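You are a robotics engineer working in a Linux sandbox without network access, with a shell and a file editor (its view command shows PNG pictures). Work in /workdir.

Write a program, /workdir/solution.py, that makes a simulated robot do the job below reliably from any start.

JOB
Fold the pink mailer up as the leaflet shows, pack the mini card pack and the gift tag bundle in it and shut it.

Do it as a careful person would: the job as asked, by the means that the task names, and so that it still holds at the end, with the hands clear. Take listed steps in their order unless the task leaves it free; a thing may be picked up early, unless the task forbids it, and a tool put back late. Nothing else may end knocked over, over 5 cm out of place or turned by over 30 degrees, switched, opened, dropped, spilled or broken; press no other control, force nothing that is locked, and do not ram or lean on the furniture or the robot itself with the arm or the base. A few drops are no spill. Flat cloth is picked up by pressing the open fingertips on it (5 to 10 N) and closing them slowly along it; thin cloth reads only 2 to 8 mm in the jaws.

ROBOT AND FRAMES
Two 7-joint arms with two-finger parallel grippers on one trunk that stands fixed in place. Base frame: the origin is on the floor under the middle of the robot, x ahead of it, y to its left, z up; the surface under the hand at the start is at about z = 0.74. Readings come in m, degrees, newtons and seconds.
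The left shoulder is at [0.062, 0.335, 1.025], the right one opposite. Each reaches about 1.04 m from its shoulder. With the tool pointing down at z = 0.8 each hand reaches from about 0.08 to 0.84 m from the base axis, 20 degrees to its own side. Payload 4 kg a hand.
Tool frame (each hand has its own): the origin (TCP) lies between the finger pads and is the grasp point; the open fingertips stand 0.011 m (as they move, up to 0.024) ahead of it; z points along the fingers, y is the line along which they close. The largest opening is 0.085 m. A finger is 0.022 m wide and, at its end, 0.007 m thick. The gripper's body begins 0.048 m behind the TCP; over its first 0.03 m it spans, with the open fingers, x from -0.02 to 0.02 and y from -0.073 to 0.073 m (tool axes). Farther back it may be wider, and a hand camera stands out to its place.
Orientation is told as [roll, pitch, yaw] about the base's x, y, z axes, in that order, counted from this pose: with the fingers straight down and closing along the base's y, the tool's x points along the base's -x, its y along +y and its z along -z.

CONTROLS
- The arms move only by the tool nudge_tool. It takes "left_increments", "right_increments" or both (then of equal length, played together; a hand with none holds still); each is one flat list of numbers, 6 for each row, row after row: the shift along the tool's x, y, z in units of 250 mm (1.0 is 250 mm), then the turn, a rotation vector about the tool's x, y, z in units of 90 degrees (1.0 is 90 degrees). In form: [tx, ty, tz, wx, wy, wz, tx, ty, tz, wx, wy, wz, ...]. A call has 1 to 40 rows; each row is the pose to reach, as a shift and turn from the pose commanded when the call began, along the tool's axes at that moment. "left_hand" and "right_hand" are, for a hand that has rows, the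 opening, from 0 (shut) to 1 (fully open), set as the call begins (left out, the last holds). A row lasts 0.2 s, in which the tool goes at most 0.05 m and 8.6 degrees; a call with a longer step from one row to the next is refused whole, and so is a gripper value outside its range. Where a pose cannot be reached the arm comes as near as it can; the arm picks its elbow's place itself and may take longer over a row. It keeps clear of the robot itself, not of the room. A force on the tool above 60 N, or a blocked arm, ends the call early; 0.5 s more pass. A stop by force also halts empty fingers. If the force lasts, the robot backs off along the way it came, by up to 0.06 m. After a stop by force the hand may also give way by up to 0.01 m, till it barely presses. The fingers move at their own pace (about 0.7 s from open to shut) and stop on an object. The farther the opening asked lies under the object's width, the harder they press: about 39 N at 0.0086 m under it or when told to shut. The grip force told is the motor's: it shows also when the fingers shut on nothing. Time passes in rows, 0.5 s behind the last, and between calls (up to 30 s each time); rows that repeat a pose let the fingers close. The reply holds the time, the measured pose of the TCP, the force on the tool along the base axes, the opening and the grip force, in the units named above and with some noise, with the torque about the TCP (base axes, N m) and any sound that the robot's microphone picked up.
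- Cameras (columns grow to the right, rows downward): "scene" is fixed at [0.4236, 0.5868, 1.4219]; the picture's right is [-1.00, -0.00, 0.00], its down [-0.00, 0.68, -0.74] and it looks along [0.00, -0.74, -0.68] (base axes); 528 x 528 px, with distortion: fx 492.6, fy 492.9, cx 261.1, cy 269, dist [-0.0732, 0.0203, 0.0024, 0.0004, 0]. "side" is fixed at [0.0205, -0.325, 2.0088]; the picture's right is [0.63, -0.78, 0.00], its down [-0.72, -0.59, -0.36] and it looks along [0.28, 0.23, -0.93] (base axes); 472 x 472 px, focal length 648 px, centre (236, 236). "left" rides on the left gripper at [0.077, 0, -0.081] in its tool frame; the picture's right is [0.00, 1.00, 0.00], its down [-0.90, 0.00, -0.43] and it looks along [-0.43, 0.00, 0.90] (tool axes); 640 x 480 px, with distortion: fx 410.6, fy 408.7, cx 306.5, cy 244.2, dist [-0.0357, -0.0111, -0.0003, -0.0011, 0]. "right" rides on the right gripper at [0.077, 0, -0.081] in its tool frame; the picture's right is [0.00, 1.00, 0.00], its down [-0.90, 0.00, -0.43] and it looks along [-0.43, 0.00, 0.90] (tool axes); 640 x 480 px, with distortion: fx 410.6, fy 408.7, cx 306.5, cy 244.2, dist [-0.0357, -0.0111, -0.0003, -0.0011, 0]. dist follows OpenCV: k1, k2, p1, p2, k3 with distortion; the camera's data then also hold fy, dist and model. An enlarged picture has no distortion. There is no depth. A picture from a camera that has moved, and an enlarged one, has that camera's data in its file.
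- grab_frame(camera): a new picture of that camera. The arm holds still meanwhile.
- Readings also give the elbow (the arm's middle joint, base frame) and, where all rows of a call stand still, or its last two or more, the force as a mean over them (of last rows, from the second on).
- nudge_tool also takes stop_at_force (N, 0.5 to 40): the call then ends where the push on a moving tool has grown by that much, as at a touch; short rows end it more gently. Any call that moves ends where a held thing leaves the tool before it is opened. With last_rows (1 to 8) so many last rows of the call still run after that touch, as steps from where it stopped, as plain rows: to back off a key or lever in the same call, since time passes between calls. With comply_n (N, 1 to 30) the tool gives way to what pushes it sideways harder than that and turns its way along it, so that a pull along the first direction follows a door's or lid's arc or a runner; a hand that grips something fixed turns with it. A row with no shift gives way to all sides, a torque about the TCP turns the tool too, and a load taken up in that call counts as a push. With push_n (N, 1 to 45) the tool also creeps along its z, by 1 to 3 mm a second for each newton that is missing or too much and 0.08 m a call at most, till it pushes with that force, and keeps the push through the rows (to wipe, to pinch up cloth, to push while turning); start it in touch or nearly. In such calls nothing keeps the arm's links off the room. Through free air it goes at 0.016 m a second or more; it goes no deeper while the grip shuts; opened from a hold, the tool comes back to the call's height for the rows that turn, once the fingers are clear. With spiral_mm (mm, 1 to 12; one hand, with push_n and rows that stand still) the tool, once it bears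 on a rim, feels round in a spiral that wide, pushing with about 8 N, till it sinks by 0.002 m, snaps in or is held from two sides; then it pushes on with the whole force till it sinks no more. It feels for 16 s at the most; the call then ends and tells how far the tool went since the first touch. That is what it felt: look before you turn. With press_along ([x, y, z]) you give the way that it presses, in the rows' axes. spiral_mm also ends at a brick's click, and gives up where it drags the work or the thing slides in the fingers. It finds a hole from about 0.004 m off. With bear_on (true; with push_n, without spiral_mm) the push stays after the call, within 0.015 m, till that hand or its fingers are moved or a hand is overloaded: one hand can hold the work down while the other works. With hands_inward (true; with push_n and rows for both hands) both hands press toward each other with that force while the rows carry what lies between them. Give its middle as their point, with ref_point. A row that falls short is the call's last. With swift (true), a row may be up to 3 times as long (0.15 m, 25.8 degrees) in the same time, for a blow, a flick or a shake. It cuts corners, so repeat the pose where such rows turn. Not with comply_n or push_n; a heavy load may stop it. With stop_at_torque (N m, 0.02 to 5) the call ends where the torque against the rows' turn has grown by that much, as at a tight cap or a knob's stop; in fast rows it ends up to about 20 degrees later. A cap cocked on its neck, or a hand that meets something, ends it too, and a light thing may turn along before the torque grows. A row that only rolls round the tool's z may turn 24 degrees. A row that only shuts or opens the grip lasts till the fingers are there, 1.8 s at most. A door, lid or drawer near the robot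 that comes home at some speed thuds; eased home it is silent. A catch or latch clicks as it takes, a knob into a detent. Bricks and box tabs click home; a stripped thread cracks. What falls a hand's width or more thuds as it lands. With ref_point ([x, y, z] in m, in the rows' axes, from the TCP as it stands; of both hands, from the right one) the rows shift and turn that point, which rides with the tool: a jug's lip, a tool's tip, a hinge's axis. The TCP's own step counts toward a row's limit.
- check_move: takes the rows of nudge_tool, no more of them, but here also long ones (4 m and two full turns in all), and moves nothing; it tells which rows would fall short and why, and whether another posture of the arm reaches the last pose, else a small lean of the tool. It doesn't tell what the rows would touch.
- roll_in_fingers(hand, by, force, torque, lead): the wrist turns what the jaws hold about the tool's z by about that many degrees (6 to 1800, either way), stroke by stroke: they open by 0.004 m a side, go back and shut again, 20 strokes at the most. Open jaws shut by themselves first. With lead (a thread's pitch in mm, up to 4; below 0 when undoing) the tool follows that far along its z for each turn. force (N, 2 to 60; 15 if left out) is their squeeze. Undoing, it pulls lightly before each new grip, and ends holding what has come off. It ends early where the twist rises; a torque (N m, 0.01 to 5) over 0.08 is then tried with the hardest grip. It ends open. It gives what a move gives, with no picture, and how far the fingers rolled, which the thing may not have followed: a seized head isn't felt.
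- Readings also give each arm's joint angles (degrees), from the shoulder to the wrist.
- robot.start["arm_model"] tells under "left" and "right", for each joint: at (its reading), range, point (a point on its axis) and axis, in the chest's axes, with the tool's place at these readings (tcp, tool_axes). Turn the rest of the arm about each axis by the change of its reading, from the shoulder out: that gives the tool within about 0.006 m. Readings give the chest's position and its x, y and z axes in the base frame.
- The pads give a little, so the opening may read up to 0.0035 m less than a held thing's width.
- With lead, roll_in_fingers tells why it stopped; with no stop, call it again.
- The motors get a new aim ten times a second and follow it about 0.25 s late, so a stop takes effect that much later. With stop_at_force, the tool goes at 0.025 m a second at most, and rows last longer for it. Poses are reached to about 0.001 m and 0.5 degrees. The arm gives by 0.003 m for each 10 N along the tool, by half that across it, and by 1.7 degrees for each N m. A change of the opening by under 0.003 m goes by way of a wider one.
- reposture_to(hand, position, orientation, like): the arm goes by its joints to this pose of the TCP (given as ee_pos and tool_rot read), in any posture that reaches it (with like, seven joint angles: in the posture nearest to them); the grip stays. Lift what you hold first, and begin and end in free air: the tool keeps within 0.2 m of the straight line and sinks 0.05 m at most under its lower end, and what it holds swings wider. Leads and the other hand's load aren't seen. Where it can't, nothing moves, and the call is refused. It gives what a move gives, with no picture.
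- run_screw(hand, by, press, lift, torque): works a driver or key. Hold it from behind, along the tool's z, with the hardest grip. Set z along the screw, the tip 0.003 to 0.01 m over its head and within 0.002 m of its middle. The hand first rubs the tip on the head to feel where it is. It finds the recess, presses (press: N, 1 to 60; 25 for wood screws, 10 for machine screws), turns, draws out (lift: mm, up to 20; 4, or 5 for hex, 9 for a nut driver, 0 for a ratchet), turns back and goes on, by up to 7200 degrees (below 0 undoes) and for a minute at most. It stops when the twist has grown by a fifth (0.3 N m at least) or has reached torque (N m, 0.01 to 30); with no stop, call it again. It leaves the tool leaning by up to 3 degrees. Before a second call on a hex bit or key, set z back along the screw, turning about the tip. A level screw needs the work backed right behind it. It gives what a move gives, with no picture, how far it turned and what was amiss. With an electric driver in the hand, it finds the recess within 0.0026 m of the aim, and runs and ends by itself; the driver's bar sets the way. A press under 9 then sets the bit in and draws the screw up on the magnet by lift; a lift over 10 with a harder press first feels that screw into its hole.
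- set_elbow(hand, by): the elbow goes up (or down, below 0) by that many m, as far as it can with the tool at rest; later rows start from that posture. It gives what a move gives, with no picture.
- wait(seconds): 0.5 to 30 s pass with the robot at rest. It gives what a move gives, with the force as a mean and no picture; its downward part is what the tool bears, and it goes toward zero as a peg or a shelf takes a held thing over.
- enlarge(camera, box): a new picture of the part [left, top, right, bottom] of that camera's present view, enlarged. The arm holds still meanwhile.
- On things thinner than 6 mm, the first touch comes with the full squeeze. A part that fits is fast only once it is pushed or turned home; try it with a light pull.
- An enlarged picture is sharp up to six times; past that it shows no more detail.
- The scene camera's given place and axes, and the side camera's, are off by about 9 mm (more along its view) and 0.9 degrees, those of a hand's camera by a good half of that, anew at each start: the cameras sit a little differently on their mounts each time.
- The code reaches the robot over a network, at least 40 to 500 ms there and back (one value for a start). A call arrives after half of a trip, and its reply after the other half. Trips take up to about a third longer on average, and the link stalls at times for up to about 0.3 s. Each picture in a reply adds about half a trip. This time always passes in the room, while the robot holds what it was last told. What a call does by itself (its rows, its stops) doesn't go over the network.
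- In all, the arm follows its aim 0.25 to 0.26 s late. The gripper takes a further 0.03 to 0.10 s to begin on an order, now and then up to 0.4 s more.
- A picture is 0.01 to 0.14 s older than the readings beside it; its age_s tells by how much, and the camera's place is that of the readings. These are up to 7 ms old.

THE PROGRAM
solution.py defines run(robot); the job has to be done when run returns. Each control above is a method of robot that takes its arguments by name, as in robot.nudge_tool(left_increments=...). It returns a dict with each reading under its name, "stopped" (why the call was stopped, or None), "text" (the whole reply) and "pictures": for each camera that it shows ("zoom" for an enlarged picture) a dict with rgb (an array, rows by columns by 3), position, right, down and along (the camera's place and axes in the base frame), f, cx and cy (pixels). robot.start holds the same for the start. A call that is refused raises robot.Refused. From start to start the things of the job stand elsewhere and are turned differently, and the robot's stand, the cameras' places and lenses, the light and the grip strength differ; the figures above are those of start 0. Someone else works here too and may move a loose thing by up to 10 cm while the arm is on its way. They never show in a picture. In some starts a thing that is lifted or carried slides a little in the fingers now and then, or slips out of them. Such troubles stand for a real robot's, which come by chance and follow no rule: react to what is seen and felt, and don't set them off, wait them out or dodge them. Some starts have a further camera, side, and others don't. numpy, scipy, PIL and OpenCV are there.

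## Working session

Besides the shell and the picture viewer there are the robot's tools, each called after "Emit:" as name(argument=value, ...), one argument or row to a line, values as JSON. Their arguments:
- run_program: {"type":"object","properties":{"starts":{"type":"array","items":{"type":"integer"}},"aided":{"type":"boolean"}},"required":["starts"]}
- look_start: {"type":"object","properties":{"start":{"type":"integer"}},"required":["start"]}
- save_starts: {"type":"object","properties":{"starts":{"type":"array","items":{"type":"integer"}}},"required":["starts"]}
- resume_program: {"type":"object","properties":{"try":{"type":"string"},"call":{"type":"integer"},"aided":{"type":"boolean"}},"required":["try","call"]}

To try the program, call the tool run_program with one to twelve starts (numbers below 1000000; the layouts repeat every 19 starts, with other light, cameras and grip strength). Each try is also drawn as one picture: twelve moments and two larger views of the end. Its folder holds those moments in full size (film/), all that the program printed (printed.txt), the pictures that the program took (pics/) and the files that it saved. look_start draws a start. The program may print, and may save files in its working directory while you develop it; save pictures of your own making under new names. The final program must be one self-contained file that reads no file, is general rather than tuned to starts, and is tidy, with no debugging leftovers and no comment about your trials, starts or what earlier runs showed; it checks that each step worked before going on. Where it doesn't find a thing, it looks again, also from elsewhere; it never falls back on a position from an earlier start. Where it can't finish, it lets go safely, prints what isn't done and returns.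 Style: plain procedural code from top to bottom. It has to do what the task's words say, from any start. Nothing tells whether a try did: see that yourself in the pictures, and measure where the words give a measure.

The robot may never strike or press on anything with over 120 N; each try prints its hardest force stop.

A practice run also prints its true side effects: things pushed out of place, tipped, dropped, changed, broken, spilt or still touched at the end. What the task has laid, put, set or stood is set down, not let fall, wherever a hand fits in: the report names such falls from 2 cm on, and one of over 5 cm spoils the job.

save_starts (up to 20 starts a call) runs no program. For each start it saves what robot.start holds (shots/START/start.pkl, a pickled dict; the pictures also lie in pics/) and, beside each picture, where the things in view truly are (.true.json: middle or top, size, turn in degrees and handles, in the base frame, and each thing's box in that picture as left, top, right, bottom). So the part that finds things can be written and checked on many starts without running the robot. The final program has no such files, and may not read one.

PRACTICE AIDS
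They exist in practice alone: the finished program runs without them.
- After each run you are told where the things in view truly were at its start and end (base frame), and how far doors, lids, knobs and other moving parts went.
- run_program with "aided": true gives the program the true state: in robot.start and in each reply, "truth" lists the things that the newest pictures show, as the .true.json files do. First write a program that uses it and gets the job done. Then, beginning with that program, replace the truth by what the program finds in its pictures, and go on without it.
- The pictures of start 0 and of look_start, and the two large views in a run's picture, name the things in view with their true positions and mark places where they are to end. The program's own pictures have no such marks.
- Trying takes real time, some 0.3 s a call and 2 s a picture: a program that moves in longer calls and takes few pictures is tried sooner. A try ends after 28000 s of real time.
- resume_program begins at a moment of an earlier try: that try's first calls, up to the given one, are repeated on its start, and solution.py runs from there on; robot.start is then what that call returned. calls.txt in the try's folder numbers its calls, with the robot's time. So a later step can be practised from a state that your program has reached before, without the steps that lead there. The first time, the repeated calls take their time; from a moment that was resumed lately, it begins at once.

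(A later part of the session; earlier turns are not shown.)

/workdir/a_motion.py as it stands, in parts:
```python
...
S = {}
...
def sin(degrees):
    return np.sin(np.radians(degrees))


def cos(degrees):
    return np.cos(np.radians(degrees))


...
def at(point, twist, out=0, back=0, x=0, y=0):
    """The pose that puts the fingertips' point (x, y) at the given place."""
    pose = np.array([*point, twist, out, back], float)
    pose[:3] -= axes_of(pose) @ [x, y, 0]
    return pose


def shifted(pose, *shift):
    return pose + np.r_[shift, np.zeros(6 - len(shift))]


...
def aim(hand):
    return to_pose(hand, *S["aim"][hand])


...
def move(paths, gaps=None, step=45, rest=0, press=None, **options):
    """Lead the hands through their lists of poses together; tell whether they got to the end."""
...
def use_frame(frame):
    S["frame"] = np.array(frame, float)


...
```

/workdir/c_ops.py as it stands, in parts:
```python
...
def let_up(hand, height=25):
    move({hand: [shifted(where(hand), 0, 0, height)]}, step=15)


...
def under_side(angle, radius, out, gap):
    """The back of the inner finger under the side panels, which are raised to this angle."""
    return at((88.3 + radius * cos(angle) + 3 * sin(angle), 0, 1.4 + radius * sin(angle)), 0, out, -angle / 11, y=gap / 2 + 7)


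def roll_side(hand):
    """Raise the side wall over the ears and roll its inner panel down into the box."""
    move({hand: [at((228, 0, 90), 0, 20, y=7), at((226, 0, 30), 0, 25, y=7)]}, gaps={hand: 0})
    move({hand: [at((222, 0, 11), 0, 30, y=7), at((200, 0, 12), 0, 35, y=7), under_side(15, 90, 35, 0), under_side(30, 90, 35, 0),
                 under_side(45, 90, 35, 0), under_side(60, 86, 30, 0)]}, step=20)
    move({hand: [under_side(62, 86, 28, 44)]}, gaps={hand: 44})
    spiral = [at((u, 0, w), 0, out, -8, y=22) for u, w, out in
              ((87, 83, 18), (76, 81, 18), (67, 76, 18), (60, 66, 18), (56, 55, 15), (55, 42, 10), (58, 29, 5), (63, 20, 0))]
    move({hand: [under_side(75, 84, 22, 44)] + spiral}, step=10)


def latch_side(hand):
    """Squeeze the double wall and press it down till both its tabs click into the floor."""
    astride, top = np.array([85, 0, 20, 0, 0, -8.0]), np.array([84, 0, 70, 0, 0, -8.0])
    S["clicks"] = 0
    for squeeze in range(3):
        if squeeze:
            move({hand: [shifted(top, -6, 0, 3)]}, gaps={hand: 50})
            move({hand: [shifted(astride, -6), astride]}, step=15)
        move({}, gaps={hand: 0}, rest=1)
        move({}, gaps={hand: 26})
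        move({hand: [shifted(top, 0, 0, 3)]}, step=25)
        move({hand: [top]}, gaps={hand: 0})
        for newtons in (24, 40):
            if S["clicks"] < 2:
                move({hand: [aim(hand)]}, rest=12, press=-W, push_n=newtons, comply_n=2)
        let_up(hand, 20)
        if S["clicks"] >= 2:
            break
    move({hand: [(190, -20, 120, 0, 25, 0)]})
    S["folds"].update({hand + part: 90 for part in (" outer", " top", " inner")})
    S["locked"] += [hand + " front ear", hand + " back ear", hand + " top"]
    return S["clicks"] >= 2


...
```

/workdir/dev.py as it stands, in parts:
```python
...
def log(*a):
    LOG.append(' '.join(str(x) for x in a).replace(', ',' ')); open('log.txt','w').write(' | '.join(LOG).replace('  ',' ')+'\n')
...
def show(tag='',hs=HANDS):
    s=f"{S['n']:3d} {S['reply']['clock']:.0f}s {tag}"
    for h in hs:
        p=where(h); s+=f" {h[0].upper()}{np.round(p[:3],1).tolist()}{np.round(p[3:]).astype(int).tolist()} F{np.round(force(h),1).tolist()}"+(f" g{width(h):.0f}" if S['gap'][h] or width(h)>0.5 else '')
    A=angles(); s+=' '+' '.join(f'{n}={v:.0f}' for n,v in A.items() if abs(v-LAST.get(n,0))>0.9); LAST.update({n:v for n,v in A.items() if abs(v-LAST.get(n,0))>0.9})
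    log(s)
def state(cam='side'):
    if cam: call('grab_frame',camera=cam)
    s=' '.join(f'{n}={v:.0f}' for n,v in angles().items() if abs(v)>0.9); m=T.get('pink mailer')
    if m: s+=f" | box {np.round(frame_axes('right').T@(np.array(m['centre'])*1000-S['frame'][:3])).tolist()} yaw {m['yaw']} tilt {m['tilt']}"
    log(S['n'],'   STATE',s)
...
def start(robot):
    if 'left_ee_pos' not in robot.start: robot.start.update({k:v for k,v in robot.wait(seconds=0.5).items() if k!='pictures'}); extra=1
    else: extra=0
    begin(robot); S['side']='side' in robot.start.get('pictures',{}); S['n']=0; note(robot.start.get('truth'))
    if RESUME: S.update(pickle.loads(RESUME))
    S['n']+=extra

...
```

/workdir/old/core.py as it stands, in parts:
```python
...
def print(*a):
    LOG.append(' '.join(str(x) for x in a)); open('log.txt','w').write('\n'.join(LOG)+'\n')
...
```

```bash
cd /workdir; cat > e.py <<'EOF'
def run(robot):
    start(robot); hand='right'; S['verbose']=True
    show('start')
    spiral = [at((u, 0, w), 0, out, -8, y=22) for u, w, out in
              ((87, 83, 18), (76, 81, 18), (67, 76, 18), (60, 66, 18), (56, 55, 15), (55, 42, 10), (58, 29, 5), (63, 20, 0))]
    for p in [under_side(75, 84, 22, 44)] + spiral:
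        move({hand:[p]},step=10)
    move({}, gaps={hand: 0}, rest=1)
    move({hand: [aim(hand)]}, rest=8, press=-W, push_n=24)
    move({hand: [aim(hand)]}, rest=8, press=-W, push_n=36)
    move({}, gaps={hand: 26})
    state('scene')
EOF
./mk 051_start3 219
```

```text
/workdir/runs/051_start3
```

Emit:
resume_program(
  try="051_start3",
  call=219,
  aided=true,
)

```text
start 3: the program ran to its end; ended at 436 s after 14 calls; force stops 0; side effects: card mailer is still touched; card mailer front is still touched; picture: runs/061_start3/film.png
truly, at the start (base frame, m): pink mailer middle [0.478, -0.097, 0.741], turned -58.0 degrees; mini card pack middle [0.358, 0.314, 0.749], turned -133.0 degrees; pink mailer inside top [0.482, -0.095, 0.743], turned -58.0 degrees; gift tag bundle middle [0.46, -0.333, 0.749], turned -111.0 degrees; pink mailer left lid wing middle [0.565, 0.076, 0.741], turned to 0.0 degrees (shut 90.0, open 0.0); pink mailer left back ear middle [0.489, 0.039, 0.741], turned to 0.0 degrees (shut 90.0, open 0.0); pink mailer lid middle [0.618, -0.008, 0.741], turned to -0.0 degrees (shut 90.0, open 0.0); pink mailer back wall middle [0.549, -0.052, 0.741], turned to -0.0 degrees (shut 90.0, open 0.0); pink mailer left outer wall middle [0.415, 0.003, 0.741], turned to -0.0 degrees (shut 90.0, open 0.0); pink mailer left wall top middle [0.397, 0.031, 0.741], turned to 0.0 degrees (shut 90.0, open 0.0); pink mailer left inner wall middle [0.38, 0.058, 0.741], turned to 0.0 degrees (shut 90.0, open 0.0); pink mailer tuck flap middle [0.684, 0.034, 0.741], turned to -0.0 degrees (shut 90.0, open 0.0); pink mailer right front ear middle [0.467, -0.232, 0.741], turned to -0.0 degrees (shut 90.0, open 0.0); pink mailer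 right outer wall middle [0.542, -0.196, 0.741], turned to -0.0 degrees (shut 90.0, open 0.0); pink mailer right wall top middle [0.559, -0.224, 0.741], turned to 0.0 degrees (shut 90.0, open 0.0); pink mailer right inner wall middle [0.577, -0.251, 0.741], turned to 0.0 degrees (shut 90.0, open 0.0)
truly, at the end (base frame, m): pink mailer middle [0.448, -0.004, 0.742], turned -89.0 degrees; mini card pack middle [0.365, 0.393, 0.749], turned -133.0 degrees; pink mailer inside top [0.452, -0.004, 0.743], turned -89.0 degrees; gift tag bundle middle [0.452, -0.399, 0.749], turned -110.0 degrees; pink mailer right inner wall middle [0.45, -0.086, 0.773], turned to 99.0 degrees (shut 90.0, open 0.0); pink mailer right outer wall middle [0.45, -0.093, 0.771], turned to 89.6 degrees (shut 90.0, open 0.0); pink mailer right front ear middle [0.418, -0.09, 0.771], turned to 89.5 degrees (shut 90.0, open 0.0); pink mailer right wall top middle [0.45, -0.089, 0.801], turned to 80.2 degrees (shut 90.0, open 0.0); pink mailer right back ear middle [0.483, -0.089, 0.772], turned to 89.4 degrees (shut 90.0, open 0.0); pink mailer left front ear middle [0.414, 0.08, 0.771], turned to 89.4 degrees (shut 90.0, open 0.0); pink mailer front wall middle [0.392, -0.005, 0.771], turned to 86.9 degrees (shut 90.0, open 0.0); pink mailer left wall top middle [0.446, 0.081, 0.801], turned to 90.6 degrees (shut 90.0, open 0.0); pink mailer left inner wall middle [0.446, 0.077, 0.772], turned to 88.7 degrees (shut 90.0, open 0.0); pink mailer left outer wall middle [0.446, 0.084, 0.771], turned to 89.5 degrees (shut 90.0, open 0.0); pink mailer left back ear middle [0.479, 0.082, 0.772], turned to 89.4 degrees (shut 90.0, open 0.0); pink mailer back wall middle [0.505, -0.003, 0.771], turned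 to 84.6 degrees (shut 90.0, open 0.0)
truly, parts that move: pink mailer left lid wing turns from 90 (shut) to 0 (open) degrees: 0 at the start, 0 to 2.1 on the way, 1.3 at the end; pink mailer left back ear turns from 90 (shut) to 0 (open) degrees: 0 at the start, -38 to 163.7 on the way, 89.4 at the end; pink mailer lid turns from 90 (shut) to 0 (open) degrees: -0 at the start, -0 to 8.1 on the way, 0.5 at the end; pink mailer back wall turns from 90 (shut) to 0 (open) degrees: -0 at the start, -0.1 to 150.8 on the way, 84.6 at the end; pink mailer left outer wall turns from 90 (shut) to 0 (open) degrees: -0 at the start, -0 to 90.4 on the way, 89.5 at the end; pink mailer left wall top turns from 90 (shut) to 0 (open) degrees: 0 at the start, -0.8 to 93.6 on the way, 90.6 at the end; pink mailer left inner wall turns from 90 (shut) to 0 (open) degrees: 0 at the start, 0 to 109.7 on the way, 88.7 at the end; pink mailer tuck flap turns from 90 (shut) to 0 (open) degrees: -0 at the start, -0 to -0 on the way, 0 at the end
```

```bash
cd /workdir; ./lg 1 | tr '|' '\n' | cut -c1-200
```

```text
12:24:02
runs/061_start3
219 416s start L[40.4 -54.4 35.8][90 25 -3] F[1.2 0.1 -0.2] g3 R[160.3 0.2 64.1][0 28 -6] F[0.6 0.6 -0.5] g44 F=87 Lfe=89 Lbe=89 Lo=90 Lt=91 Li=89 Rfe=89 Rbe=91 Ro=48 Rt=11 Ri=39 Rw=3 
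 220 417s R[142.0 -0.2 72.7][0 22 -7] F[0.0 0.4 1.4] g44 Ro=60 Ri=40 
 221 418s R[110.6 0.4 77.3][0 18 -8] F[0.7 -0.5 1.4] g44 Ro=86 Rt=9 Ri=35 
 222 420s R[100.8 0.3 74.1][0 18 -8] F[1.5 -0.0 0.3] g44 Ro=90 Rt=12 Ri=38 
 223 421s R[91.1 0.1 70.4][0 18 -8] F[2.0 0.8 2.9] g45 Rfe=90 Rt=16 Ri=47 
 224 422s R[83.5 -0.1 60.8][0 18 -8] F[1.9 0.3 2.2] g46 Rt=36 Ri=52 
 225 423s R[79.2 -0.7 50.7][0 15 -8] F[0.0 0.2 2.4] g46 Rt=60 Ri=50 
 226 424s R[79.6 -0.8 38.7][0 10 -8] F[0.3 -0.9 1.6] g45 Ro=88 Rt=78 Ri=48 
 227 425s R[81.7 -0.6 27.6][0 5 -8] F[-0.7 0.4 2.2] g45 Rbe=89 Rt=90 Ri=50 
 228 426s R[87.5 -0.6 20.8][0 0 -8] F[-1.7 0.1 0.5] g45 Rfe=89 Rt=93 Ri=58 
 229 427s R[89.2 -0.4 20.7][0 0 -8] F[2.7 0.6 2.4] g10 Ro=90 Rt=70 Ri=110 
 230 430s R[89.1 -0.1 19.6][0 0 -8] F[6.8 -4.3 23.2] g10 Rt=77 Ri=103 
  ! 231 ['heard: click click'] 
 231 433s R[88.9 1.8 4.0][0 0 -8] F[6.9 -3.6 34.1] g10 B=85 Rt=80 Ri=100 
 232 435s R[88.0 2.1 1.1][0 -1 -8] F[7.7 -0.0 28.5] g30 Ri=99 
 233  STATE F=87 B=85 Lfe=89 Lbe=89 Lo=90 Lt=91 Li=89 Rfe=90 Rbe=89 Ro=90 Rt=80 Ri=99 
 box [5.0 2.0 2.0] yaw -89.0 tilt 0
```

```bash
cd /workdir; cat > e.py <<'EOF'
def run(robot):
    start(robot); hand='right'; S['verbose']=True
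    S['box'][1]-=3.5; use_frame(S['box'])
    show('start')
    spiral = [at((u, 0, w), 0, out, -8, y=22) for u, w, out in
              ((90, 112, 18), (62, 106, 18), (42, 85, 18), (40, 62, 15), (50, 45, 10), (60, 35, 5), (63, 20, 0))]
    for p in [under_side(75, 100, 22, 44), under_side(90, 105, 20, 44)] + spiral:
        move({hand:[p]},step=10)
    astride=np.array([85, 0, 20, 0, 0, -8.0])
    for i in range(3):
        move({}, gaps={hand: 0}, rest=1)
        move({hand: [aim(hand)]}, rest=6, press=-W, push_n=38)
        move({hand: [astride]}, gaps={hand: 26})
    state('scene')
EOF
./mk 051_start3 219
```

```text
/workdir/runs/051_start3
```

Emit:
resume_program(
  try="051_start3",
  call=219,
  aided=true,
)

```text
start 3: the program ran to its end; ended at 444 s after 19 calls; force stops 0; side effects: card mailer front is still touched; card mailer right inner is still touched; picture: runs/062_start3/film.png
truly, at the start (base frame, m): pink mailer middle [0.478, -0.097, 0.741], turned -58.0 degrees; mini card pack middle [0.358, 0.314, 0.749], turned -133.0 degrees; pink mailer inside top [0.482, -0.095, 0.743], turned -58.0 degrees; gift tag bundle middle [0.46, -0.333, 0.749], turned -111.0 degrees; pink mailer left lid wing middle [0.565, 0.076, 0.741], turned to 0.0 degrees (shut 90.0, open 0.0); pink mailer left back ear middle [0.489, 0.039, 0.741], turned to 0.0 degrees (shut 90.0, open 0.0); pink mailer lid middle [0.618, -0.008, 0.741], turned to -0.0 degrees (shut 90.0, open 0.0); pink mailer back wall middle [0.549, -0.052, 0.741], turned to -0.0 degrees (shut 90.0, open 0.0); pink mailer left outer wall middle [0.415, 0.003, 0.741], turned to -0.0 degrees (shut 90.0, open 0.0); pink mailer left wall top middle [0.397, 0.031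, 0.741], turned to 0.0 degrees (shut 90.0, open 0.0); pink mailer left inner wall middle [0.38, 0.058, 0.741], turned to 0.0 degrees (shut 90.0, open 0.0); pink mailer tuck flap middle [0.684, 0.034, 0.741], turned to -0.0 degrees (shut 90.0, open 0.0); pink mailer right front ear middle [0.467, -0.232, 0.741], turned to -0.0 degrees (shut 90.0, open 0.0); pink mailer right outer wall middle [0.542, -0.196, 0.741], turned to -0.0 degrees (shut 90.0, open 0.0); pink mailer right wall top middle [0.559, -0.224, 0.741], turned to 0.0 degrees (shut 90.0, open 0.0); pink mailer right inner wall middle [0.577, -0.251, 0.741], turned to 0.0 degrees (shut 90.0, open 0.0)
truly, at the end (base frame, m): pink mailer middle [0.448, -0.005, 0.742], turned -89.0 degrees; mini card pack middle [0.365, 0.393, 0.749], turned -133.0 degrees; pink mailer inside top [0.452, -0.005, 0.744], turned -89.0 degrees; gift tag bundle middle [0.452, -0.399, 0.749], turned -110.0 degrees; pink mailer right inner wall middle [0.449, -0.082, 0.778], turned to 119.2 degrees (shut 90.0, open 0.0); pink mailer right outer wall middle [0.449, -0.094, 0.773], turned to 89.8 degrees (shut 90.0, open 0.0); pink mailer right wall top middle [0.449, -0.091, 0.805], turned to 48.6 degrees (shut 90.0, open 0.0); pink mailer right front ear middle [0.417, -0.091, 0.773], turned to 89.5 degrees (shut 90.0, open 0.0); pink mailer right back ear middle [0.482, -0.09, 0.773], turned to 89.5 degrees (shut 90.0, open 0.0); pink mailer left front ear middle [0.415, 0.079, 0.771], turned to 89.4 degrees (shut 90.0, open 0.0); pink mailer front wall middle [0.392, -0.006, 0.772], turned to 87.2 degrees (shut 90.0, open 0.0); pink mailer left wall top middle [0.446, 0.08, 0.801], turned to 90.6 degrees (shut 90.0, open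 0.0); pink mailer left inner wall middle [0.446, 0.076, 0.772], turned to 88.7 degrees (shut 90.0, open 0.0); pink mailer left outer wall middle [0.446, 0.083, 0.771], turned to 89.5 degrees (shut 90.0, open 0.0); pink mailer right lid wing middle [0.511, -0.102, 0.855], turned to 2.7 degrees (shut 90.0, open 0.0); pink mailer back wall middle [0.504, -0.004, 0.772], turned to 85.0 degrees (shut 90.0, open 0.0)
truly, parts that move: pink mailer left lid wing turns from 90 (shut) to 0 (open) degrees: 0 at the start, 0 to 0 on the way, 0 at the end; pink mailer left back ear turns from 90 (shut) to 0 (open) degrees: 0 at the start, 0 to 89.4 on the way, 89.4 at the end; pink mailer lid turns from 90 (shut) to 0 (open) degrees: -0 at the start, -0 to -0 on the way, -0 at the end; pink mailer back wall turns from 90 (shut) to 0 (open) degrees: -0 at the start, -0 to 85 on the way, 85 at the end; pink mailer left outer wall turns from 90 (shut) to 0 (open) degrees: -0 at the start, -0 to 89.5 on the way, 89.5 at the end; pink mailer left wall top turns from 90 (shut) to 0 (open) degrees: 0 at the start, 0 to 90.7 on the way, 90.6 at the end; pink mailer left inner wall turns from 90 (shut) to 0 (open) degrees: 0 at the start, 0 to 88.7 on the way, 88.7 at the end; pink mailer tuck flap turns from 90 (shut) to 0 (open) degrees: -0 at the start, -0 to -0 on the way, -0 at the end
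```

```bash
cd /workdir; ./lg 1 | tr '|' '\n' | cut -c1-200
```

```text
12:27:02
runs/062_start3
219 416s start L[43.9 -54.4 35.8][90 25 -3] F[1.2 0.1 -0.2] g3 R[156.8 0.2 64.1][0 28 -6] F[0.6 0.6 -0.5] g44 F=87 Lfe=89 Lbe=89 Lo=90 Lt=91 Li=89 Rfe=89 Rbe=91 Ro=48 Rt=11 Ri=39 Rw=3 
 220 418s R[147.7 -0.1 86.7][0 22 -7] F[0.8 0.3 0.5] g44 Ro=56 Rt=9 Ri=35 
 221 419s R[121.2 0.9 95.5][0 20 -8] F[-0.3 0.3 0.5] g44 Ro=70 
 222 420s R[114.4 0.6 105.6][0 18 -8] F[1.2 -0.2 0.0] g44 Ro=72 
 223 422s R[85.6 0.2 98.8][0 18 -8] F[0.6 -0.2 -0.1] g44 Ro=85 Rt=10 Ri=38 
 224 423s R[65.6 -0.1 78.0][0 18 -8] F[1.5 0.5 0.9] g44 Ro=90 Rt=17 Ri=53 
 225 424s R[66.5 1.1 56.6][0 15 -8] F[3.6 0.1 3.6] g46 Rfe=94 Rbe=92 Rt=23 Ri=74 
 226 425s R[73.8 0.1 40.6][0 10 -8] F[-0.8 0.3 1.4] g43 Rfe=90 Rt=22 Ri=102 
 227 426s R[83.8 -0.1 32.9][0 6 -8] F[-4.1 0.2 0.4] g44 Rbe=89 Ro=87 Rt=18 Ri=122 
 228 428s R[87.2 -0.6 20.2][0 0 -8] F[-1.5 -0.2 1.6] g44 Rbe=90 Ro=90 Rt=21 Ri=135 
 229 429s R[87.5 -0.5 18.7][0 0 -8] F[-3.1 0.8 0.2] g10 Rt=54 Ri=124 
 230 432s R[86.8 2.3 5.0][0 0 -9] F[1.9 -2.8 25.6] g9 B=85 Rt=60 Ri=119 
 231 433s R[86.9 -3.6 19.3][0 0 -7] F[-1.0 -0.5 -0.9] g26 Rt=47 Ri=121 
 232 435s R[87.0 -3.7 19.2][0 0 -7] F[0.5 0.1 -0.4] g9 Rt=58 
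 233 437s R[85.1 1.5 4.7][0 0 -8] F[5.6 -5.1 26.5] g10 Rt=61 Ri=119 
 234 439s R[86.7 -4.5 20.6][0 0 -8] F[-0.4 0.0 1.5] g27 Rt=47 
 235 440s R[87.1 -4.5 20.0][0 0 -8] F[-1.3 1.2 1.0] g9 Rt=57 Ri=122 
 236 442s R[85.1 2.1 4.9][0 0 -9] F[5.3 -3.1 25.4] g10 Rt=61 Ri=119 
 237 444s R[87.7 -3.3 20.1][0 0 -7] F[-1.4 0.4 0.0] g27 Rt=49 
 238  STATE F=87 Lfe=89 Lbe=89 Lo=90 Lt=91 Li=89 Rfe=90 Rbe=90 Ro=90 Rt=49 Ri=119 Rw=3 
 box [2.0 2.0 2.0] yaw -89.0 tilt 1
```

```bash
cd /workdir; cat > e.py <<'EOF'
def on_side(angle, radius, out):
    return at((88.3 + radius * cos(angle) + 1.4 * sin(angle), 0, 1.4 + radius * sin(angle) - 1.4 * cos(angle)), 0, out, -8, y=-11)
def run(robot):
    start(robot); hand='right'; S['verbose']=True
    top=np.array([84, 0, 70, 0, 0, -8.0])
    move({hand: [shifted(top, 0, 0, 3)]}, step=25)
    move({hand: [top]}, gaps={hand: 0})
    move({hand: [aim(hand)]}, rest=12, press=-W, push_n=24, comply_n=2)
    move({hand: [aim(hand)]}, rest=12, press=-W, push_n=40, comply_n=2)
    let_up(hand, 20)
    move({hand: [(150, 0, 120, 0, 25, 0), (190,0,70,0,45,-8), on_side(25,75,55)]},gaps={hand:22})
    for p in [on_side(*r) for r in ((30,56,55),(45,53,55),(60,51,55),(75,51,55),(90,50,55),(90,48,35),(90,44,15),(88,32,5),(86,19,0))]:
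        move({hand:[p]},step=10)
    S['clicks']=0
    move({hand:[(85,0,20,0,0,-8)]})
    move({}, gaps={hand: 0}, rest=1)
    move({}, gaps={hand: 26})
    move({hand: [shifted(top, 0, 0, 3)]}, step=25)
    move({hand: [top]}, gaps={hand: 0})
    move({hand: [aim(hand)]}, rest=12, press=-W, push_n=24, comply_n=2)
    let_up(hand, 20)
    log(S['clicks'])
EOF
./mk 062_start3 237
```

```text
/workdir/runs/062_start3
```

Emit:
resume_program(
  try="062_start3",
  call=237,
  aided=true,
)

```text
start 3: the program ran to its end; ended at 480 s after 22 calls; force stops 0; side effects: card mailer front is still touched; picture: runs/063_start3/film.png
truly, at the start (base frame, m): pink mailer middle [0.478, -0.097, 0.741], turned -58.0 degrees; mini card pack middle [0.358, 0.314, 0.749], turned -133.0 degrees; pink mailer inside top [0.482, -0.095, 0.743], turned -58.0 degrees; gift tag bundle middle [0.46, -0.333, 0.749], turned -111.0 degrees; pink mailer left lid wing middle [0.565, 0.076, 0.741], turned to 0.0 degrees (shut 90.0, open 0.0); pink mailer left back ear middle [0.489, 0.039, 0.741], turned to 0.0 degrees (shut 90.0, open 0.0); pink mailer lid middle [0.618, -0.008, 0.741], turned to -0.0 degrees (shut 90.0, open 0.0); pink mailer back wall middle [0.549, -0.052, 0.741], turned to -0.0 degrees (shut 90.0, open 0.0); pink mailer left outer wall middle [0.415, 0.003, 0.741], turned to -0.0 degrees (shut 90.0, open 0.0); pink mailer left wall top middle [0.397, 0.031, 0.741], turned to 0.0 degrees (shut 90.0, open 0.0); pink mailer left inner wall middle [0.38, 0.058, 0.741], turned to 0.0 degrees (shut 90.0, open 0.0); pink mailer tuck flap middle [0.684, 0.034, 0.741], turned to -0.0 degrees (shut 90.0, open 0.0); pink mailer right front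 ear middle [0.467, -0.232, 0.741], turned to -0.0 degrees (shut 90.0, open 0.0); pink mailer right outer wall middle [0.542, -0.196, 0.741], turned to -0.0 degrees (shut 90.0, open 0.0); pink mailer right wall top middle [0.559, -0.224, 0.741], turned to 0.0 degrees (shut 90.0, open 0.0); pink mailer right inner wall middle [0.577, -0.251, 0.741], turned to 0.0 degrees (shut 90.0, open 0.0)
truly, at the end (base frame, m): pink mailer middle [0.448, -0.005, 0.742], turned -89.0 degrees; mini card pack middle [0.365, 0.393, 0.749], turned -133.0 degrees; pink mailer inside top [0.452, -0.004, 0.743], turned -89.0 degrees; gift tag bundle middle [0.452, -0.399, 0.749], turned -110.0 degrees; pink mailer right inner wall middle [0.45, -0.103, 0.807], turned to 71.1 degrees (shut 90.0, open 0.0); pink mailer left front ear middle [0.415, 0.08, 0.771], turned to 89.4 degrees (shut 90.0, open 0.0); pink mailer front wall middle [0.393, -0.006, 0.771], turned to 87.1 degrees (shut 90.0, open 0.0); pink mailer left wall top middle [0.446, 0.081, 0.801], turned to 90.6 degrees (shut 90.0, open 0.0); pink mailer left inner wall middle [0.447, 0.077, 0.772], turned to 88.7 degrees (shut 90.0, open 0.0); pink mailer right wall top middle [0.451, -0.129, 0.792], turned to 33.2 degrees (shut 90.0, open 0.0); pink mailer right lid wing middle [0.511, -0.102, 0.854], turned to 2.6 degrees (shut 90.0, open 0.0); pink mailer left outer wall middle [0.446, 0.084, 0.771], turned to 89.5 degrees (shut 90.0, open 0.0); pink mailer right front ear middle [0.418, -0.09, 0.771], turned to 89.5 degrees (shut 90.0, open 0.0); pink mailer right outer wall middle [0.45, -0.111, 0.765], turned to 51.9 degrees (shut 90.0, open 0.0); pink mailer right back ear middle [0.482, -0.088, 0.772], turned to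 91.1 degrees (shut 90.0, open 0.0); pink mailer left back ear middle [0.479, 0.081, 0.771], turned to 89.4 degrees (shut 90.0, open 0.0)
truly, parts that move: pink mailer left lid wing turns from 90 (shut) to 0 (open) degrees: 0 at the start, 0 to 0 on the way, 0 at the end; pink mailer left back ear turns from 90 (shut) to 0 (open) degrees: 0 at the start, 0 to 89.4 on the way, 89.4 at the end; pink mailer lid turns from 90 (shut) to 0 (open) degrees: -0 at the start, -0 to -0 on the way, -0 at the end; pink mailer back wall turns from 90 (shut) to 0 (open) degrees: -0 at the start, -0 to 85 on the way, 85 at the end; pink mailer left outer wall turns from 90 (shut) to 0 (open) degrees: -0 at the start, -0 to 89.5 on the way, 89.5 at the end; pink mailer left wall top turns from 90 (shut) to 0 (open) degrees: 0 at the start, 0 to 90.7 on the way, 90.6 at the end; pink mailer left inner wall turns from 90 (shut) to 0 (open) degrees: 0 at the start, 0 to 88.7 on the way, 88.7 at the end; pink mailer tuck flap turns from 90 (shut) to 0 (open) degrees: -0 at the start, -0 to -0 on the way, -0 at the end
```

```bash
cd /workdir; ./lg 1 | tr '|' '\n' | cut -c1-200
```

```text
12:30:56
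runs/063_start3
238 446s R[83.8 0.8 72.8][0 0 -8] F[0.4 0.9 0.3] g26 F=87 Lfe=89 Lbe=89 Lo=90 Lt=91 Li=89 Rfe=89 Rbe=88 Ro=63 Rt=34 Ri=76 Rw=3 
 239 448s R[83.5 1.2 69.2][0 0 -8] F[-0.4 0.1 -0.1] Ro=51 Rt=36 Ri=82 
 240 451s R[80.2 1.2 62.4][0 1 -7] F[-2.3 1.2 22.5] Rbe=96 Ro=54 Ri=85 
 241 455s R[79.5 1.4 61.7][0 2 -4] F[-1.1 1.2 39.9] Rfe=94 Rbe=98 Ro=55 Rt=31 Ri=89 
 242 456s R[83.8 -3.8 80.6][0 1 -3] F[0.5 0.7 0.3] Rfe=90 Rbe=91 Ro=52 Rt=32 Ri=71 
 243 458s R[150.4 -1.0 41.2][0 55 -8] F[0.6 -0.7 -0.5] g22 
 244 460s R[131.6 -1.9 37.8][0 55 -8] F[-0.0 -0.9 -0.3] g22 Ro=58 
 245 461s R[120.8 -1.0 46.9][0 55 -8] F[1.0 0.8 0.5] g22 Ro=70 
 246 462s R[109.7 -1.0 54.0][0 55 -8] F[0.7 -0.7 0.0] g22 Ro=79 
 247 463s R[96.6 -0.7 58.8][0 55 -8] F[-0.3 0.3 -0.5] g22 Ro=76 
 248 464s R[83.8 -0.8 59.9][0 55 -8] F[1.0 0.5 0.0] g22 Ro=90 
 249 465s R[80.8 -0.7 55.0][0 35 -8] F[1.3 0.1 -0.2] g22 Rt=37 Ri=77 
 250 467s R[78.9 -0.6 48.6][0 15 -8] F[0.3 -0.6 0.3] g23 Rt=43 Ri=92 
 251 468s R[80.9 -0.7 34.5][0 5 -8] F[0.9 -0.3 1.7] g22 Rbe=89 Ro=88 Rt=47 Ri=107 
 252 469s R[80.1 -0.0 20.9][0 0 -8] F[0.6 -0.2 1.3] g22 Ro=90 Rt=48 Ri=114 
 253 470s R[84.5 -1.2 19.4][0 0 -8] F[-1.2 -0.3 0.3] g22 Ri=118 
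 254 471s R[85.9 -1.0 19.6][0 0 -8] F[1.4 -0.2 -0.8] g9 Ro=90 Rt=57 Ri=123 
 255 472s R[84.5 -0.9 19.8][0 0 -8] F[-0.8 -1.0 -1.4] g26 Ro=89 Rt=50 Ri=115 
 256 474s R[84.7 -0.3 73.3][0 0 -8] F[0.0 0.2 0.1] g26 Ro=62 Rt=34 Ri=75 
 257 475s R[84.2 -0.1 70.3][0 0 -8] F[-0.8 0.0 0.7] Ro=51 Rt=35 Ri=80 
 258 478s R[82.2 -0.0 62.4][0 0 -7] F[1.2 -0.8 24.6] Rfe=91 Rbe=93 Ro=52 Ri=85 
 259 480s R[85.8 -3.7 82.2][0 0 -6] F[-0.3 0.1 0.4] Rfe=90 Rbe=91 Rt=33 Ri=71 
 0
```

```bash
cd /workdir; cat > e.py <<'EOF'
def on_side(angle, radius, out):
    return at((88.3 + radius * cos(angle) + 1.4 * sin(angle), 0, 1.4 + radius * sin(angle) - 1.4 * cos(angle)), 0, out, -8, y=-11)
def run(robot):
    start(robot); hand='right'
    top=np.array([84, 0, 70, 0, 0, -8.0])
    move({hand: [(150, 0, 120, 0, 25, 0), (190,0,70,0,45,-8), on_side(25,75,55)]},gaps={hand:22})
    move({hand:[on_side(*r) for r in ((30,56,55),(45,53,55),(60,51,55),(75,51,58),(90,50,60))]},step=10)
    S['verbose']=True
    move({hand:[on_side(90,43,60)]},step=10)
    move({hand: [aim(hand)]}, rest=8, press=-W, push_n=15)
    for p in [on_side(*r) for r in ((90,42,35),(90,38,15),(88,28,5))]:
        move({hand:[p]},step=10)
    S['clicks']=0
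    move({hand:[(85,0,20,0,0,-8)]},step=10)
    move({}, gaps={hand: 0}, rest=1)
    move({}, gaps={hand: 26})
    move({hand: [shifted(top, 0, 0, 3)]}, step=25)
    move({hand: [top]}, gaps={hand: 0})
    move({hand: [aim(hand)]}, rest=12, press=-W, push_n=24, comply_n=2)
    let_up(hand, 20)
    log(S['clicks'])
EOF
./mk 063_start3 259
```

```text
/workdir/runs/063_start3
```

Emit:
resume_program(
  try="063_start3",
  call=259,
  aided=true,
)

```text
start 3: the program ran to its end; ended at 506 s after 15 calls; force stops 0; side effects: card mailer front is still touched; picture: runs/064_start3/film.png
truly, at the start (base frame, m): pink mailer middle [0.478, -0.097, 0.741], turned -58.0 degrees; mini card pack middle [0.358, 0.314, 0.749], turned -133.0 degrees; pink mailer inside top [0.482, -0.095, 0.743], turned -58.0 degrees; gift tag bundle middle [0.46, -0.333, 0.749], turned -111.0 degrees; pink mailer left lid wing middle [0.565, 0.076, 0.741], turned to 0.0 degrees (shut 90.0, open 0.0); pink mailer left back ear middle [0.489, 0.039, 0.741], turned to 0.0 degrees (shut 90.0, open 0.0); pink mailer lid middle [0.618, -0.008, 0.741], turned to -0.0 degrees (shut 90.0, open 0.0); pink mailer back wall middle [0.549, -0.052, 0.741], turned to -0.0 degrees (shut 90.0, open 0.0); pink mailer left outer wall middle [0.415, 0.003, 0.741], turned to -0.0 degrees (shut 90.0, open 0.0); pink mailer left wall top middle [0.397, 0.031, 0.741], turned to 0.0 degrees (shut 90.0, open 0.0); pink mailer left inner wall middle [0.38, 0.058, 0.741], turned to 0.0 degrees (shut 90.0, open 0.0); pink mailer tuck flap middle [0.684, 0.034, 0.741], turned to -0.0 degrees (shut 90.0, open 0.0); pink mailer right front ear middle [0.467, -0.232, 0.741], turned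 to -0.0 degrees (shut 90.0, open 0.0); pink mailer right outer wall middle [0.542, -0.196, 0.741], turned to -0.0 degrees (shut 90.0, open 0.0); pink mailer right wall top middle [0.559, -0.224, 0.741], turned to 0.0 degrees (shut 90.0, open 0.0); pink mailer right inner wall middle [0.577, -0.251, 0.741], turned to 0.0 degrees (shut 90.0, open 0.0)
truly, at the end (base frame, m): pink mailer middle [0.448, -0.004, 0.742], turned -89.0 degrees; mini card pack middle [0.365, 0.393, 0.749], turned -133.0 degrees; pink mailer inside top [0.452, -0.004, 0.743], turned -89.0 degrees; gift tag bundle middle [0.452, -0.399, 0.749], turned -110.0 degrees; pink mailer right inner wall middle [0.45, -0.104, 0.806], turned to 71.1 degrees (shut 90.0, open 0.0); pink mailer left front ear middle [0.414, 0.08, 0.771], turned to 89.4 degrees (shut 90.0, open 0.0); pink mailer front wall middle [0.392, -0.005, 0.771], turned to 87.1 degrees (shut 90.0, open 0.0); pink mailer left wall top middle [0.446, 0.081, 0.801], turned to 90.5 degrees (shut 90.0, open 0.0); pink mailer left inner wall middle [0.446, 0.077, 0.772], turned to 88.8 degrees (shut 90.0, open 0.0); pink mailer right lid wing middle [0.51, -0.102, 0.854], turned to 2.6 degrees (shut 90.0, open 0.0); pink mailer right wall top middle [0.45, -0.13, 0.792], turned to 33.9 degrees (shut 90.0, open 0.0); pink mailer left outer wall middle [0.446, 0.084, 0.771], turned to 89.5 degrees (shut 90.0, open 0.0); pink mailer right front ear middle [0.418, -0.09, 0.771], turned to 89.5 degrees (shut 90.0, open 0.0); pink mailer right back ear middle [0.482, -0.088, 0.772], turned to 91.1 degrees (shut 90.0, open 0.0); pink mailer right outer wall middle [0.45, -0.111, 0.765], turned to 51.2 degrees (shut 90.0, open 0.0); pink mailer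 left back ear middle [0.478, 0.081, 0.771], turned to 89.4 degrees (shut 90.0, open 0.0)
truly, parts that move: pink mailer left lid wing turns from 90 (shut) to 0 (open) degrees: 0 at the start, 0 to 0 on the way, 0 at the end; pink mailer left back ear turns from 90 (shut) to 0 (open) degrees: 0 at the start, 0 to 89.4 on the way, 89.4 at the end; pink mailer lid turns from 90 (shut) to 0 (open) degrees: -0 at the start, -0 to 0.5 on the way, 0.4 at the end; pink mailer back wall turns from 90 (shut) to 0 (open) degrees: -0 at the start, -0 to 85.9 on the way, 85.9 at the end; pink mailer left outer wall turns from 90 (shut) to 0 (open) degrees: -0 at the start, -0 to 89.5 on the way, 89.5 at the end; pink mailer left wall top turns from 90 (shut) to 0 (open) degrees: 0 at the start, 0 to 90.6 on the way, 90.5 at the end; pink mailer left inner wall turns from 90 (shut) to 0 (open) degrees: 0 at the start, 0 to 88.8 on the way, 88.8 at the end; pink mailer tuck flap turns from 90 (shut) to 0 (open) degrees: -0 at the start, -0 to -0 on the way, -0 at the end
```

```bash
cd /workdir; ./lg 1 | tr '|' '\n' | cut -c1-200
```

```text
12:43:32
runs/064_start3
260 482s R[149.0 -0.1 40.4][0 55 -8] F[0.4 -0.0 -0.1] g22 F=87 B=86 Lfe=89 Lo=90 Lt=91 Li=89 Rfe=90 Rbe=91 Ro=52 Rt=33 Ri=71 Rw=3 
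 261 485s R[84.2 0.3 60.2][0 60 -8] F[2.1 0.4 0.1] g22 Ro=90 
 262 486s R[84.0 0.2 55.7][0 60 -8] F[2.0 -0.3 4.1] g23 Rt=37 Ri=75 
 263 489s R[83.6 0.3 51.4][0 60 -8] F[1.8 -1.2 14.5] g26 Rt=55 Ri=82 
  ! 264 ['stopped in row 4 (right hand): the held thing left the tool; the commanded pose is now the measured one'] 
 265 491s R[80.5 -0.7 50.0][0 35 -8] F[2.1 -0.6 0.9] g23 Rbe=90 Rt=41 Ri=92 
 265 491s R[80.5 -0.7 50.0][0 35 -8] F[2.1 -0.6 0.9] g23 
 266 493s R[78.8 -0.5 42.3][0 15 -8] F[2.7 1.3 0.3] g23 Rt=46 Ri=98 
 267 494s R[78.9 0.3 31.6][0 5 -8] F[1.4 -0.0 2.2] g22 Rt=48 Ri=107 
 268 495s R[84.6 0.6 20.3][0 0 -8] F[-0.9 0.4 0.8] g22 Rt=51 Ri=116 
 269 497s R[85.5 0.8 20.0][0 0 -8] F[2.1 0.6 0.0] g9 Rt=58 Ri=122 
 270 498s R[83.9 0.7 20.7][0 0 -8] F[-1.0 -0.1 1.7] g26 Ro=89 Rt=51 Ri=113 
 271 499s R[82.7 0.7 73.4][0 0 -8] F[0.7 -0.1 0.4] g26 Rbe=89 Ro=62 Rt=34 Ri=75 
 272 501s R[82.7 0.5 70.9][0 0 -8] F[0.4 -0.1 0.5] Ro=50 Rt=36 Ri=80 
 273 504s R[81.3 0.8 62.5][0 1 -7] F[0.9 -1.1 25.4] Rfe=91 Rbe=92 Ri=85 
 274 506s R[84.9 -3.0 82.6][0 0 -7] F[0.3 1.0 -0.4] Rfe=90 Rt=34 Ri=71 
 0
```

```bash
cd /workdir; python3 - <<'EOF'
s=open('c_ops.py').read()
a=s.index('def roll_side(hand):'); b=s.index('def latch_side(hand):')
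new='''def roll_side(hand):
    """Raise the side wall over the ears, wipe its top strip flat and roll its inner panel down into the box."""
    move({hand: [at((228, 0, 90), 0, 20, y=7), at((226, 0, 30), 0, 25, y=7)]}, gaps={hand: 0})
    move({hand: [at((222, 0, 11), 0, 30, y=7), at((200, 0, 12), 0, 35, y=7), under_side(15, 90, 35, 0), under_side(30, 85, 40, 0),
                 under_side(36, 52, 45, 0), under_side(55, 52, 45, 0)]}, step=20)
    move({hand: [under_side(60, 52, 45, 28)]}, gaps={hand: 28})
    wipe = [at((u, 0, w), 0, out, -8, y=14) for u, w, out in
            ((95, 59.5, 45), (88, 60, 45), (80, 60, 45), (72, 58, 35), (66, 50, 25), (64, 39, 15), (65, 28, 5), (71, 20, 0))]
    move({hand: [under_side(75, 52, 45, 28), under_side(88, 53, 45, 28)] + wipe}, step=10)


'''
open('old/c_ops_spiral.py','w').write(s)
open('c_ops.py','w').write(s[:a]+new+s[b:])
EOF
cat > e.py <<'EOF'
_m2=move
def move(paths,*a,**k):
    if k.get('step')==10:
        for h in paths:
            for p in paths[h]: r=_m2({h:[p]},*a,**k)
        return r
    return _m2(paths,*a,**k)
def run(robot):
    start(robot); hand='right'; S['verbose']=True; S['packing']=False
    if S['n']<230: S['box'][1]-=3.5; use_frame(S['box'])
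    roll_side(hand)
    log(latch_side(hand))
EOF
./mk 064_start3 274
```

```text
/workdir/runs/064_start3
```

Emit:
resume_program(
  try="064_start3",
  call=274,
  aided=true,
)

```text
start 3: the program ran to its end; ended at 584 s after 40 calls; force stops 0; side effects: card mailer front is still touched; picture: runs/065_start3/film.png
truly, at the start (base frame, m): pink mailer middle [0.478, -0.097, 0.741], turned -58.0 degrees; mini card pack middle [0.358, 0.314, 0.749], turned -133.0 degrees; pink mailer inside top [0.482, -0.095, 0.743], turned -58.0 degrees; gift tag bundle middle [0.46, -0.333, 0.749], turned -111.0 degrees; pink mailer left lid wing middle [0.565, 0.076, 0.741], turned to 0.0 degrees (shut 90.0, open 0.0); pink mailer left back ear middle [0.489, 0.039, 0.741], turned to 0.0 degrees (shut 90.0, open 0.0); pink mailer lid middle [0.618, -0.008, 0.741], turned to -0.0 degrees (shut 90.0, open 0.0); pink mailer back wall middle [0.549, -0.052, 0.741], turned to -0.0 degrees (shut 90.0, open 0.0); pink mailer left outer wall middle [0.415, 0.003, 0.741], turned to -0.0 degrees (shut 90.0, open 0.0); pink mailer left wall top middle [0.397, 0.031, 0.741], turned to 0.0 degrees (shut 90.0, open 0.0); pink mailer left inner wall middle [0.38, 0.058, 0.741], turned to 0.0 degrees (shut 90.0, open 0.0); pink mailer tuck flap middle [0.684, 0.034, 0.741], turned to -0.0 degrees (shut 90.0, open 0.0); pink mailer right front ear middle [0.467, -0.232, 0.741], turned to -0.0 degrees (shut 90.0, open 0.0); pink mailer right outer wall middle [0.542, -0.196, 0.741], turned to -0.0 degrees (shut 90.0, open 0.0); pink mailer right wall top middle [0.559, -0.224, 0.741], turned to 0.0 degrees (shut 90.0, open 0.0); pink mailer right inner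 wall middle [0.577, -0.251, 0.741], turned to 0.0 degrees (shut 90.0, open 0.0)
truly, at the end (base frame, m): pink mailer middle [0.447, -0.003, 0.744], turned -89.0 degrees; mini card pack middle [0.365, 0.393, 0.749], turned -133.0 degrees; pink mailer inside top [0.451, -0.002, 0.745], turned -89.0 degrees; gift tag bundle middle [0.452, -0.399, 0.749], turned -110.0 degrees; pink mailer left front ear middle [0.414, 0.082, 0.771], turned to 89.5 degrees (shut 90.0, open 0.0); pink mailer front wall middle [0.392, -0.004, 0.771], turned to 89.6 degrees (shut 90.0, open 0.0); pink mailer left wall top middle [0.443, 0.083, 0.803], turned to 90.1 degrees (shut 90.0, open 0.0); pink mailer left inner wall middle [0.444, 0.079, 0.774], turned to 89.2 degrees (shut 90.0, open 0.0); pink mailer left outer wall middle [0.444, 0.086, 0.773], turned to 89.5 degrees (shut 90.0, open 0.0); pink mailer left back ear middle [0.474, 0.083, 0.773], turned to 89.5 degrees (shut 90.0, open 0.0); pink mailer right inner wall middle [0.449, -0.132, 0.785], turned to 68.6 degrees (shut 90.0, open 0.0); pink mailer back wall middle [0.499, -0.001, 0.775], turned to 91.0 degrees (shut 90.0, open 0.0); pink mailer right lid wing middle [0.496, -0.1, 0.858], turned to 2.5 degrees (shut 90.0, open 0.0); pink mailer left lid wing middle [0.492, 0.097, 0.858], turned to 1.1 degrees (shut 90.0, open 0.0); pink mailer lid middle [0.495, -0.001, 0.857], turned to 0.2 degrees (shut 90.0, open 0.0); pink mailer right wall top middle [0.45, -0.15, 0.761], turned to 50.0 degrees (shut 90.0, open 0.0)
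truly, parts that move: pink mailer left lid wing turns from 90 (shut) to 0 (open) degrees: 0 at the start, 0 to 1.2 on the way, 1.1 at the end; pink mailer left back ear turns from 90 (shut) to 0 (open) degrees: 0 at the start, 0 to 89.5 on the way, 89.5 at the end; pink mailer lid turns from 90 (shut) to 0 (open) degrees: -0 at the start, -0 to 0.5 on the way, 0.2 at the end; pink mailer back wall turns from 90 (shut) to 0 (open) degrees: -0 at the start, -0 to 91 on the way, 91 at the end; pink mailer left outer wall turns from 90 (shut) to 0 (open) degrees: -0 at the start, -0 to 89.5 on the way, 89.5 at the end; pink mailer left wall top turns from 90 (shut) to 0 (open) degrees: 0 at the start, 0 to 90.6 on the way, 90.1 at the end; pink mailer left inner wall turns from 90 (shut) to 0 (open) degrees: 0 at the start, 0 to 89.2 on the way, 89.2 at the end; pink mailer tuck flap turns from 90 (shut) to 0 (open) degrees: -0 at the start, -0 to -0 on the way, -0 at the end
```

```bash
cd /workdir; ./lg 1 | tr '|' '\n' | cut -c1-160 | head -32
```

```text
12:47:53
runs/065_start3
275 508s R[232.1 0.6 27.5][0 25 0] F[0.2 0.6 0.1] F=87 B=86 Lfe=89 Lbe=89 Lo=90 Lt=90 Li=89 Lw=1 Rfe=90 Ro=51 Rt=34 Ri=71 
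 276 510s R[126.0 0.2 38.8][0 45 -5] F[0.2 -0.6 0.2] Rbe=91 Ro=57 Rw=3 
 277 512s R[131.4 0.4 32.1][0 45 -6] F[0.6 0.2 -0.6] g28 Ro=63 
 278 513s R[119.2 0.6 37.9][0 45 -7] F[1.2 -0.0 0.7] g28 Ro=75 
 279 514s R[107.9 1.5 40.1][0 45 -8] F[1.0 0.8 -0.2] g28 Ro=87 
 280 515s R[104.1 0.2 49.7][0 45 -8] F[0.4 0.7 -0.2] g28 Ro=90 
 281 516s R[98.5 1.4 51.4][0 45 -8] F[2.9 -0.1 0.8] g28 
 282 517s R[90.8 2.1 53.2][0 45 -8] F[3.4 -0.1 4.9] g30 Rfe=91 
 283 519s R[84.4 1.5 51.2][0 35 -8] F[3.5 0.0 2.6] g32 Rt=44 
 284 521s R[79.2 2.0 46.1][0 25 -8] F[2.9 0.9 3.6] g34 Rt=46 
 285 522s R[78.0 2.6 38.8][0 15 -8] F[4.3 1.8 5.5] g35 Rt=44 
 286 524s R[79.5 2.5 30.3][0 5 -8] F[3.2 2.4 6.3] g36 Rt=51 
  ! 287 ['stopped in row 1 (right hand): the held thing left the tool; the commanded pose is now the measured one'] 
 288 526s R[84.4 1.8 24.4][0 0 -8] F[0.0 2.0 5.6] g44 Rfe=90 Ri=73 
 288 526s R[84.4 1.8 24.4][0 0 -8] F[0.0 2.0 5.6] g44 
 289 532s R[85.0 0.9 23.4][0 0 -8] F[0.1 2.2 5.0] g49 
 290 538s R[85.3 0.9 23.9][0 0 -8] F[0.5 1.7 4.3] g48 
 291 540s R[84.8 -0.6 74.0][0 0 -8] F[0.5 -0.5 0.0] g27 Ro=57 Rt=35 Ri=75 
 292 541s R[84.1 0.3 69.2][0 0 -8] F[1.1 -0.1 -0.3] Ro=51 Rt=36 Ri=79 
 293 545s R[83.4 0.3 62.1][0 0 -7] F[1.1 -1.8 24.4] Rfe=93 Rbe=95 Rt=38 Ri=84 
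 294 548s R[82.9 0.3 61.3][0 1 -4] F[0.8 2.2 39.4] Rfe=97 Rbe=99 
 295 549s R[87.5 -4.5 79.4][0 0 -3] F[1.1 0.5 0.0] Rfe=90 Rbe=91 Rt=34 Ri=71 
 296 551s R[78.6 -1.0 72.9][0 0 -8] F[0.5 -0.4 -0.6] g50 Ro=52 
 297 552s R[85.2 -0.6 20.0][0 0 -8] F[0.0 0.3 1.7] g50 B=90 Ro=11 Rt=78 Ri=95 
 298 554s R[85.1 -0.7 19.9][0 0 -8] F[-1.2 -0.6 0.5] g3 Rbe=90 Ro=13 Rt=72 Ri=101 
 299 555s R[85.3 -0.7 20.4][0 0 -8] F[-0.9 -0.2 0.5] g26 Rfe=91 Rbe=91 Ro=15 Ri=102 
 300 556s R[84.3 -0.9 73.5][0 0 -8] F[0.3 -0.2 0.6] g26 Rfe=94 Rbe=94 Ro=18 Rt=71 
 301 558s R[84.7 -1.2 69.5][0 0 -8] F[-1.0 0.0 1.3] 
 302 561s R[80.8 3.6 45.0][0 1 -9] F[-0.7 0.0 25.6] F=91 Rfe=98 Rbe=98 Ro=24 Rt=56 Ri=83 
 303 564s R[77.2 3.5 44.3][0 2 -9] F[-1.8 -0.4 39.5] Rfe=102 Rbe=102 Ro=26 
```

```bash
cd /workdir; ls runs/065_start3/film runs/065_start3/pics | head -60
```

```text
runs/065_start3/film:
00_478s.png
01_478s.png
02_504s.png
03_504s.png
04_504s.png
05_532s.png
06_532s.png
07_561s.png
08_561s.png
09_561s.png
10_584s.png
11_584s.pngls: cannot access 'runs/065_start3/pics': No such file or directory
```

```bash
cd /workdir; python3 -c "
import cv2
im=cv2.imread('runs/065_start3/film/05_532s.png'); print(im.shape); cv2.imwrite('v/a.png',im)"
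```

```text
(400, 640, 3)
```

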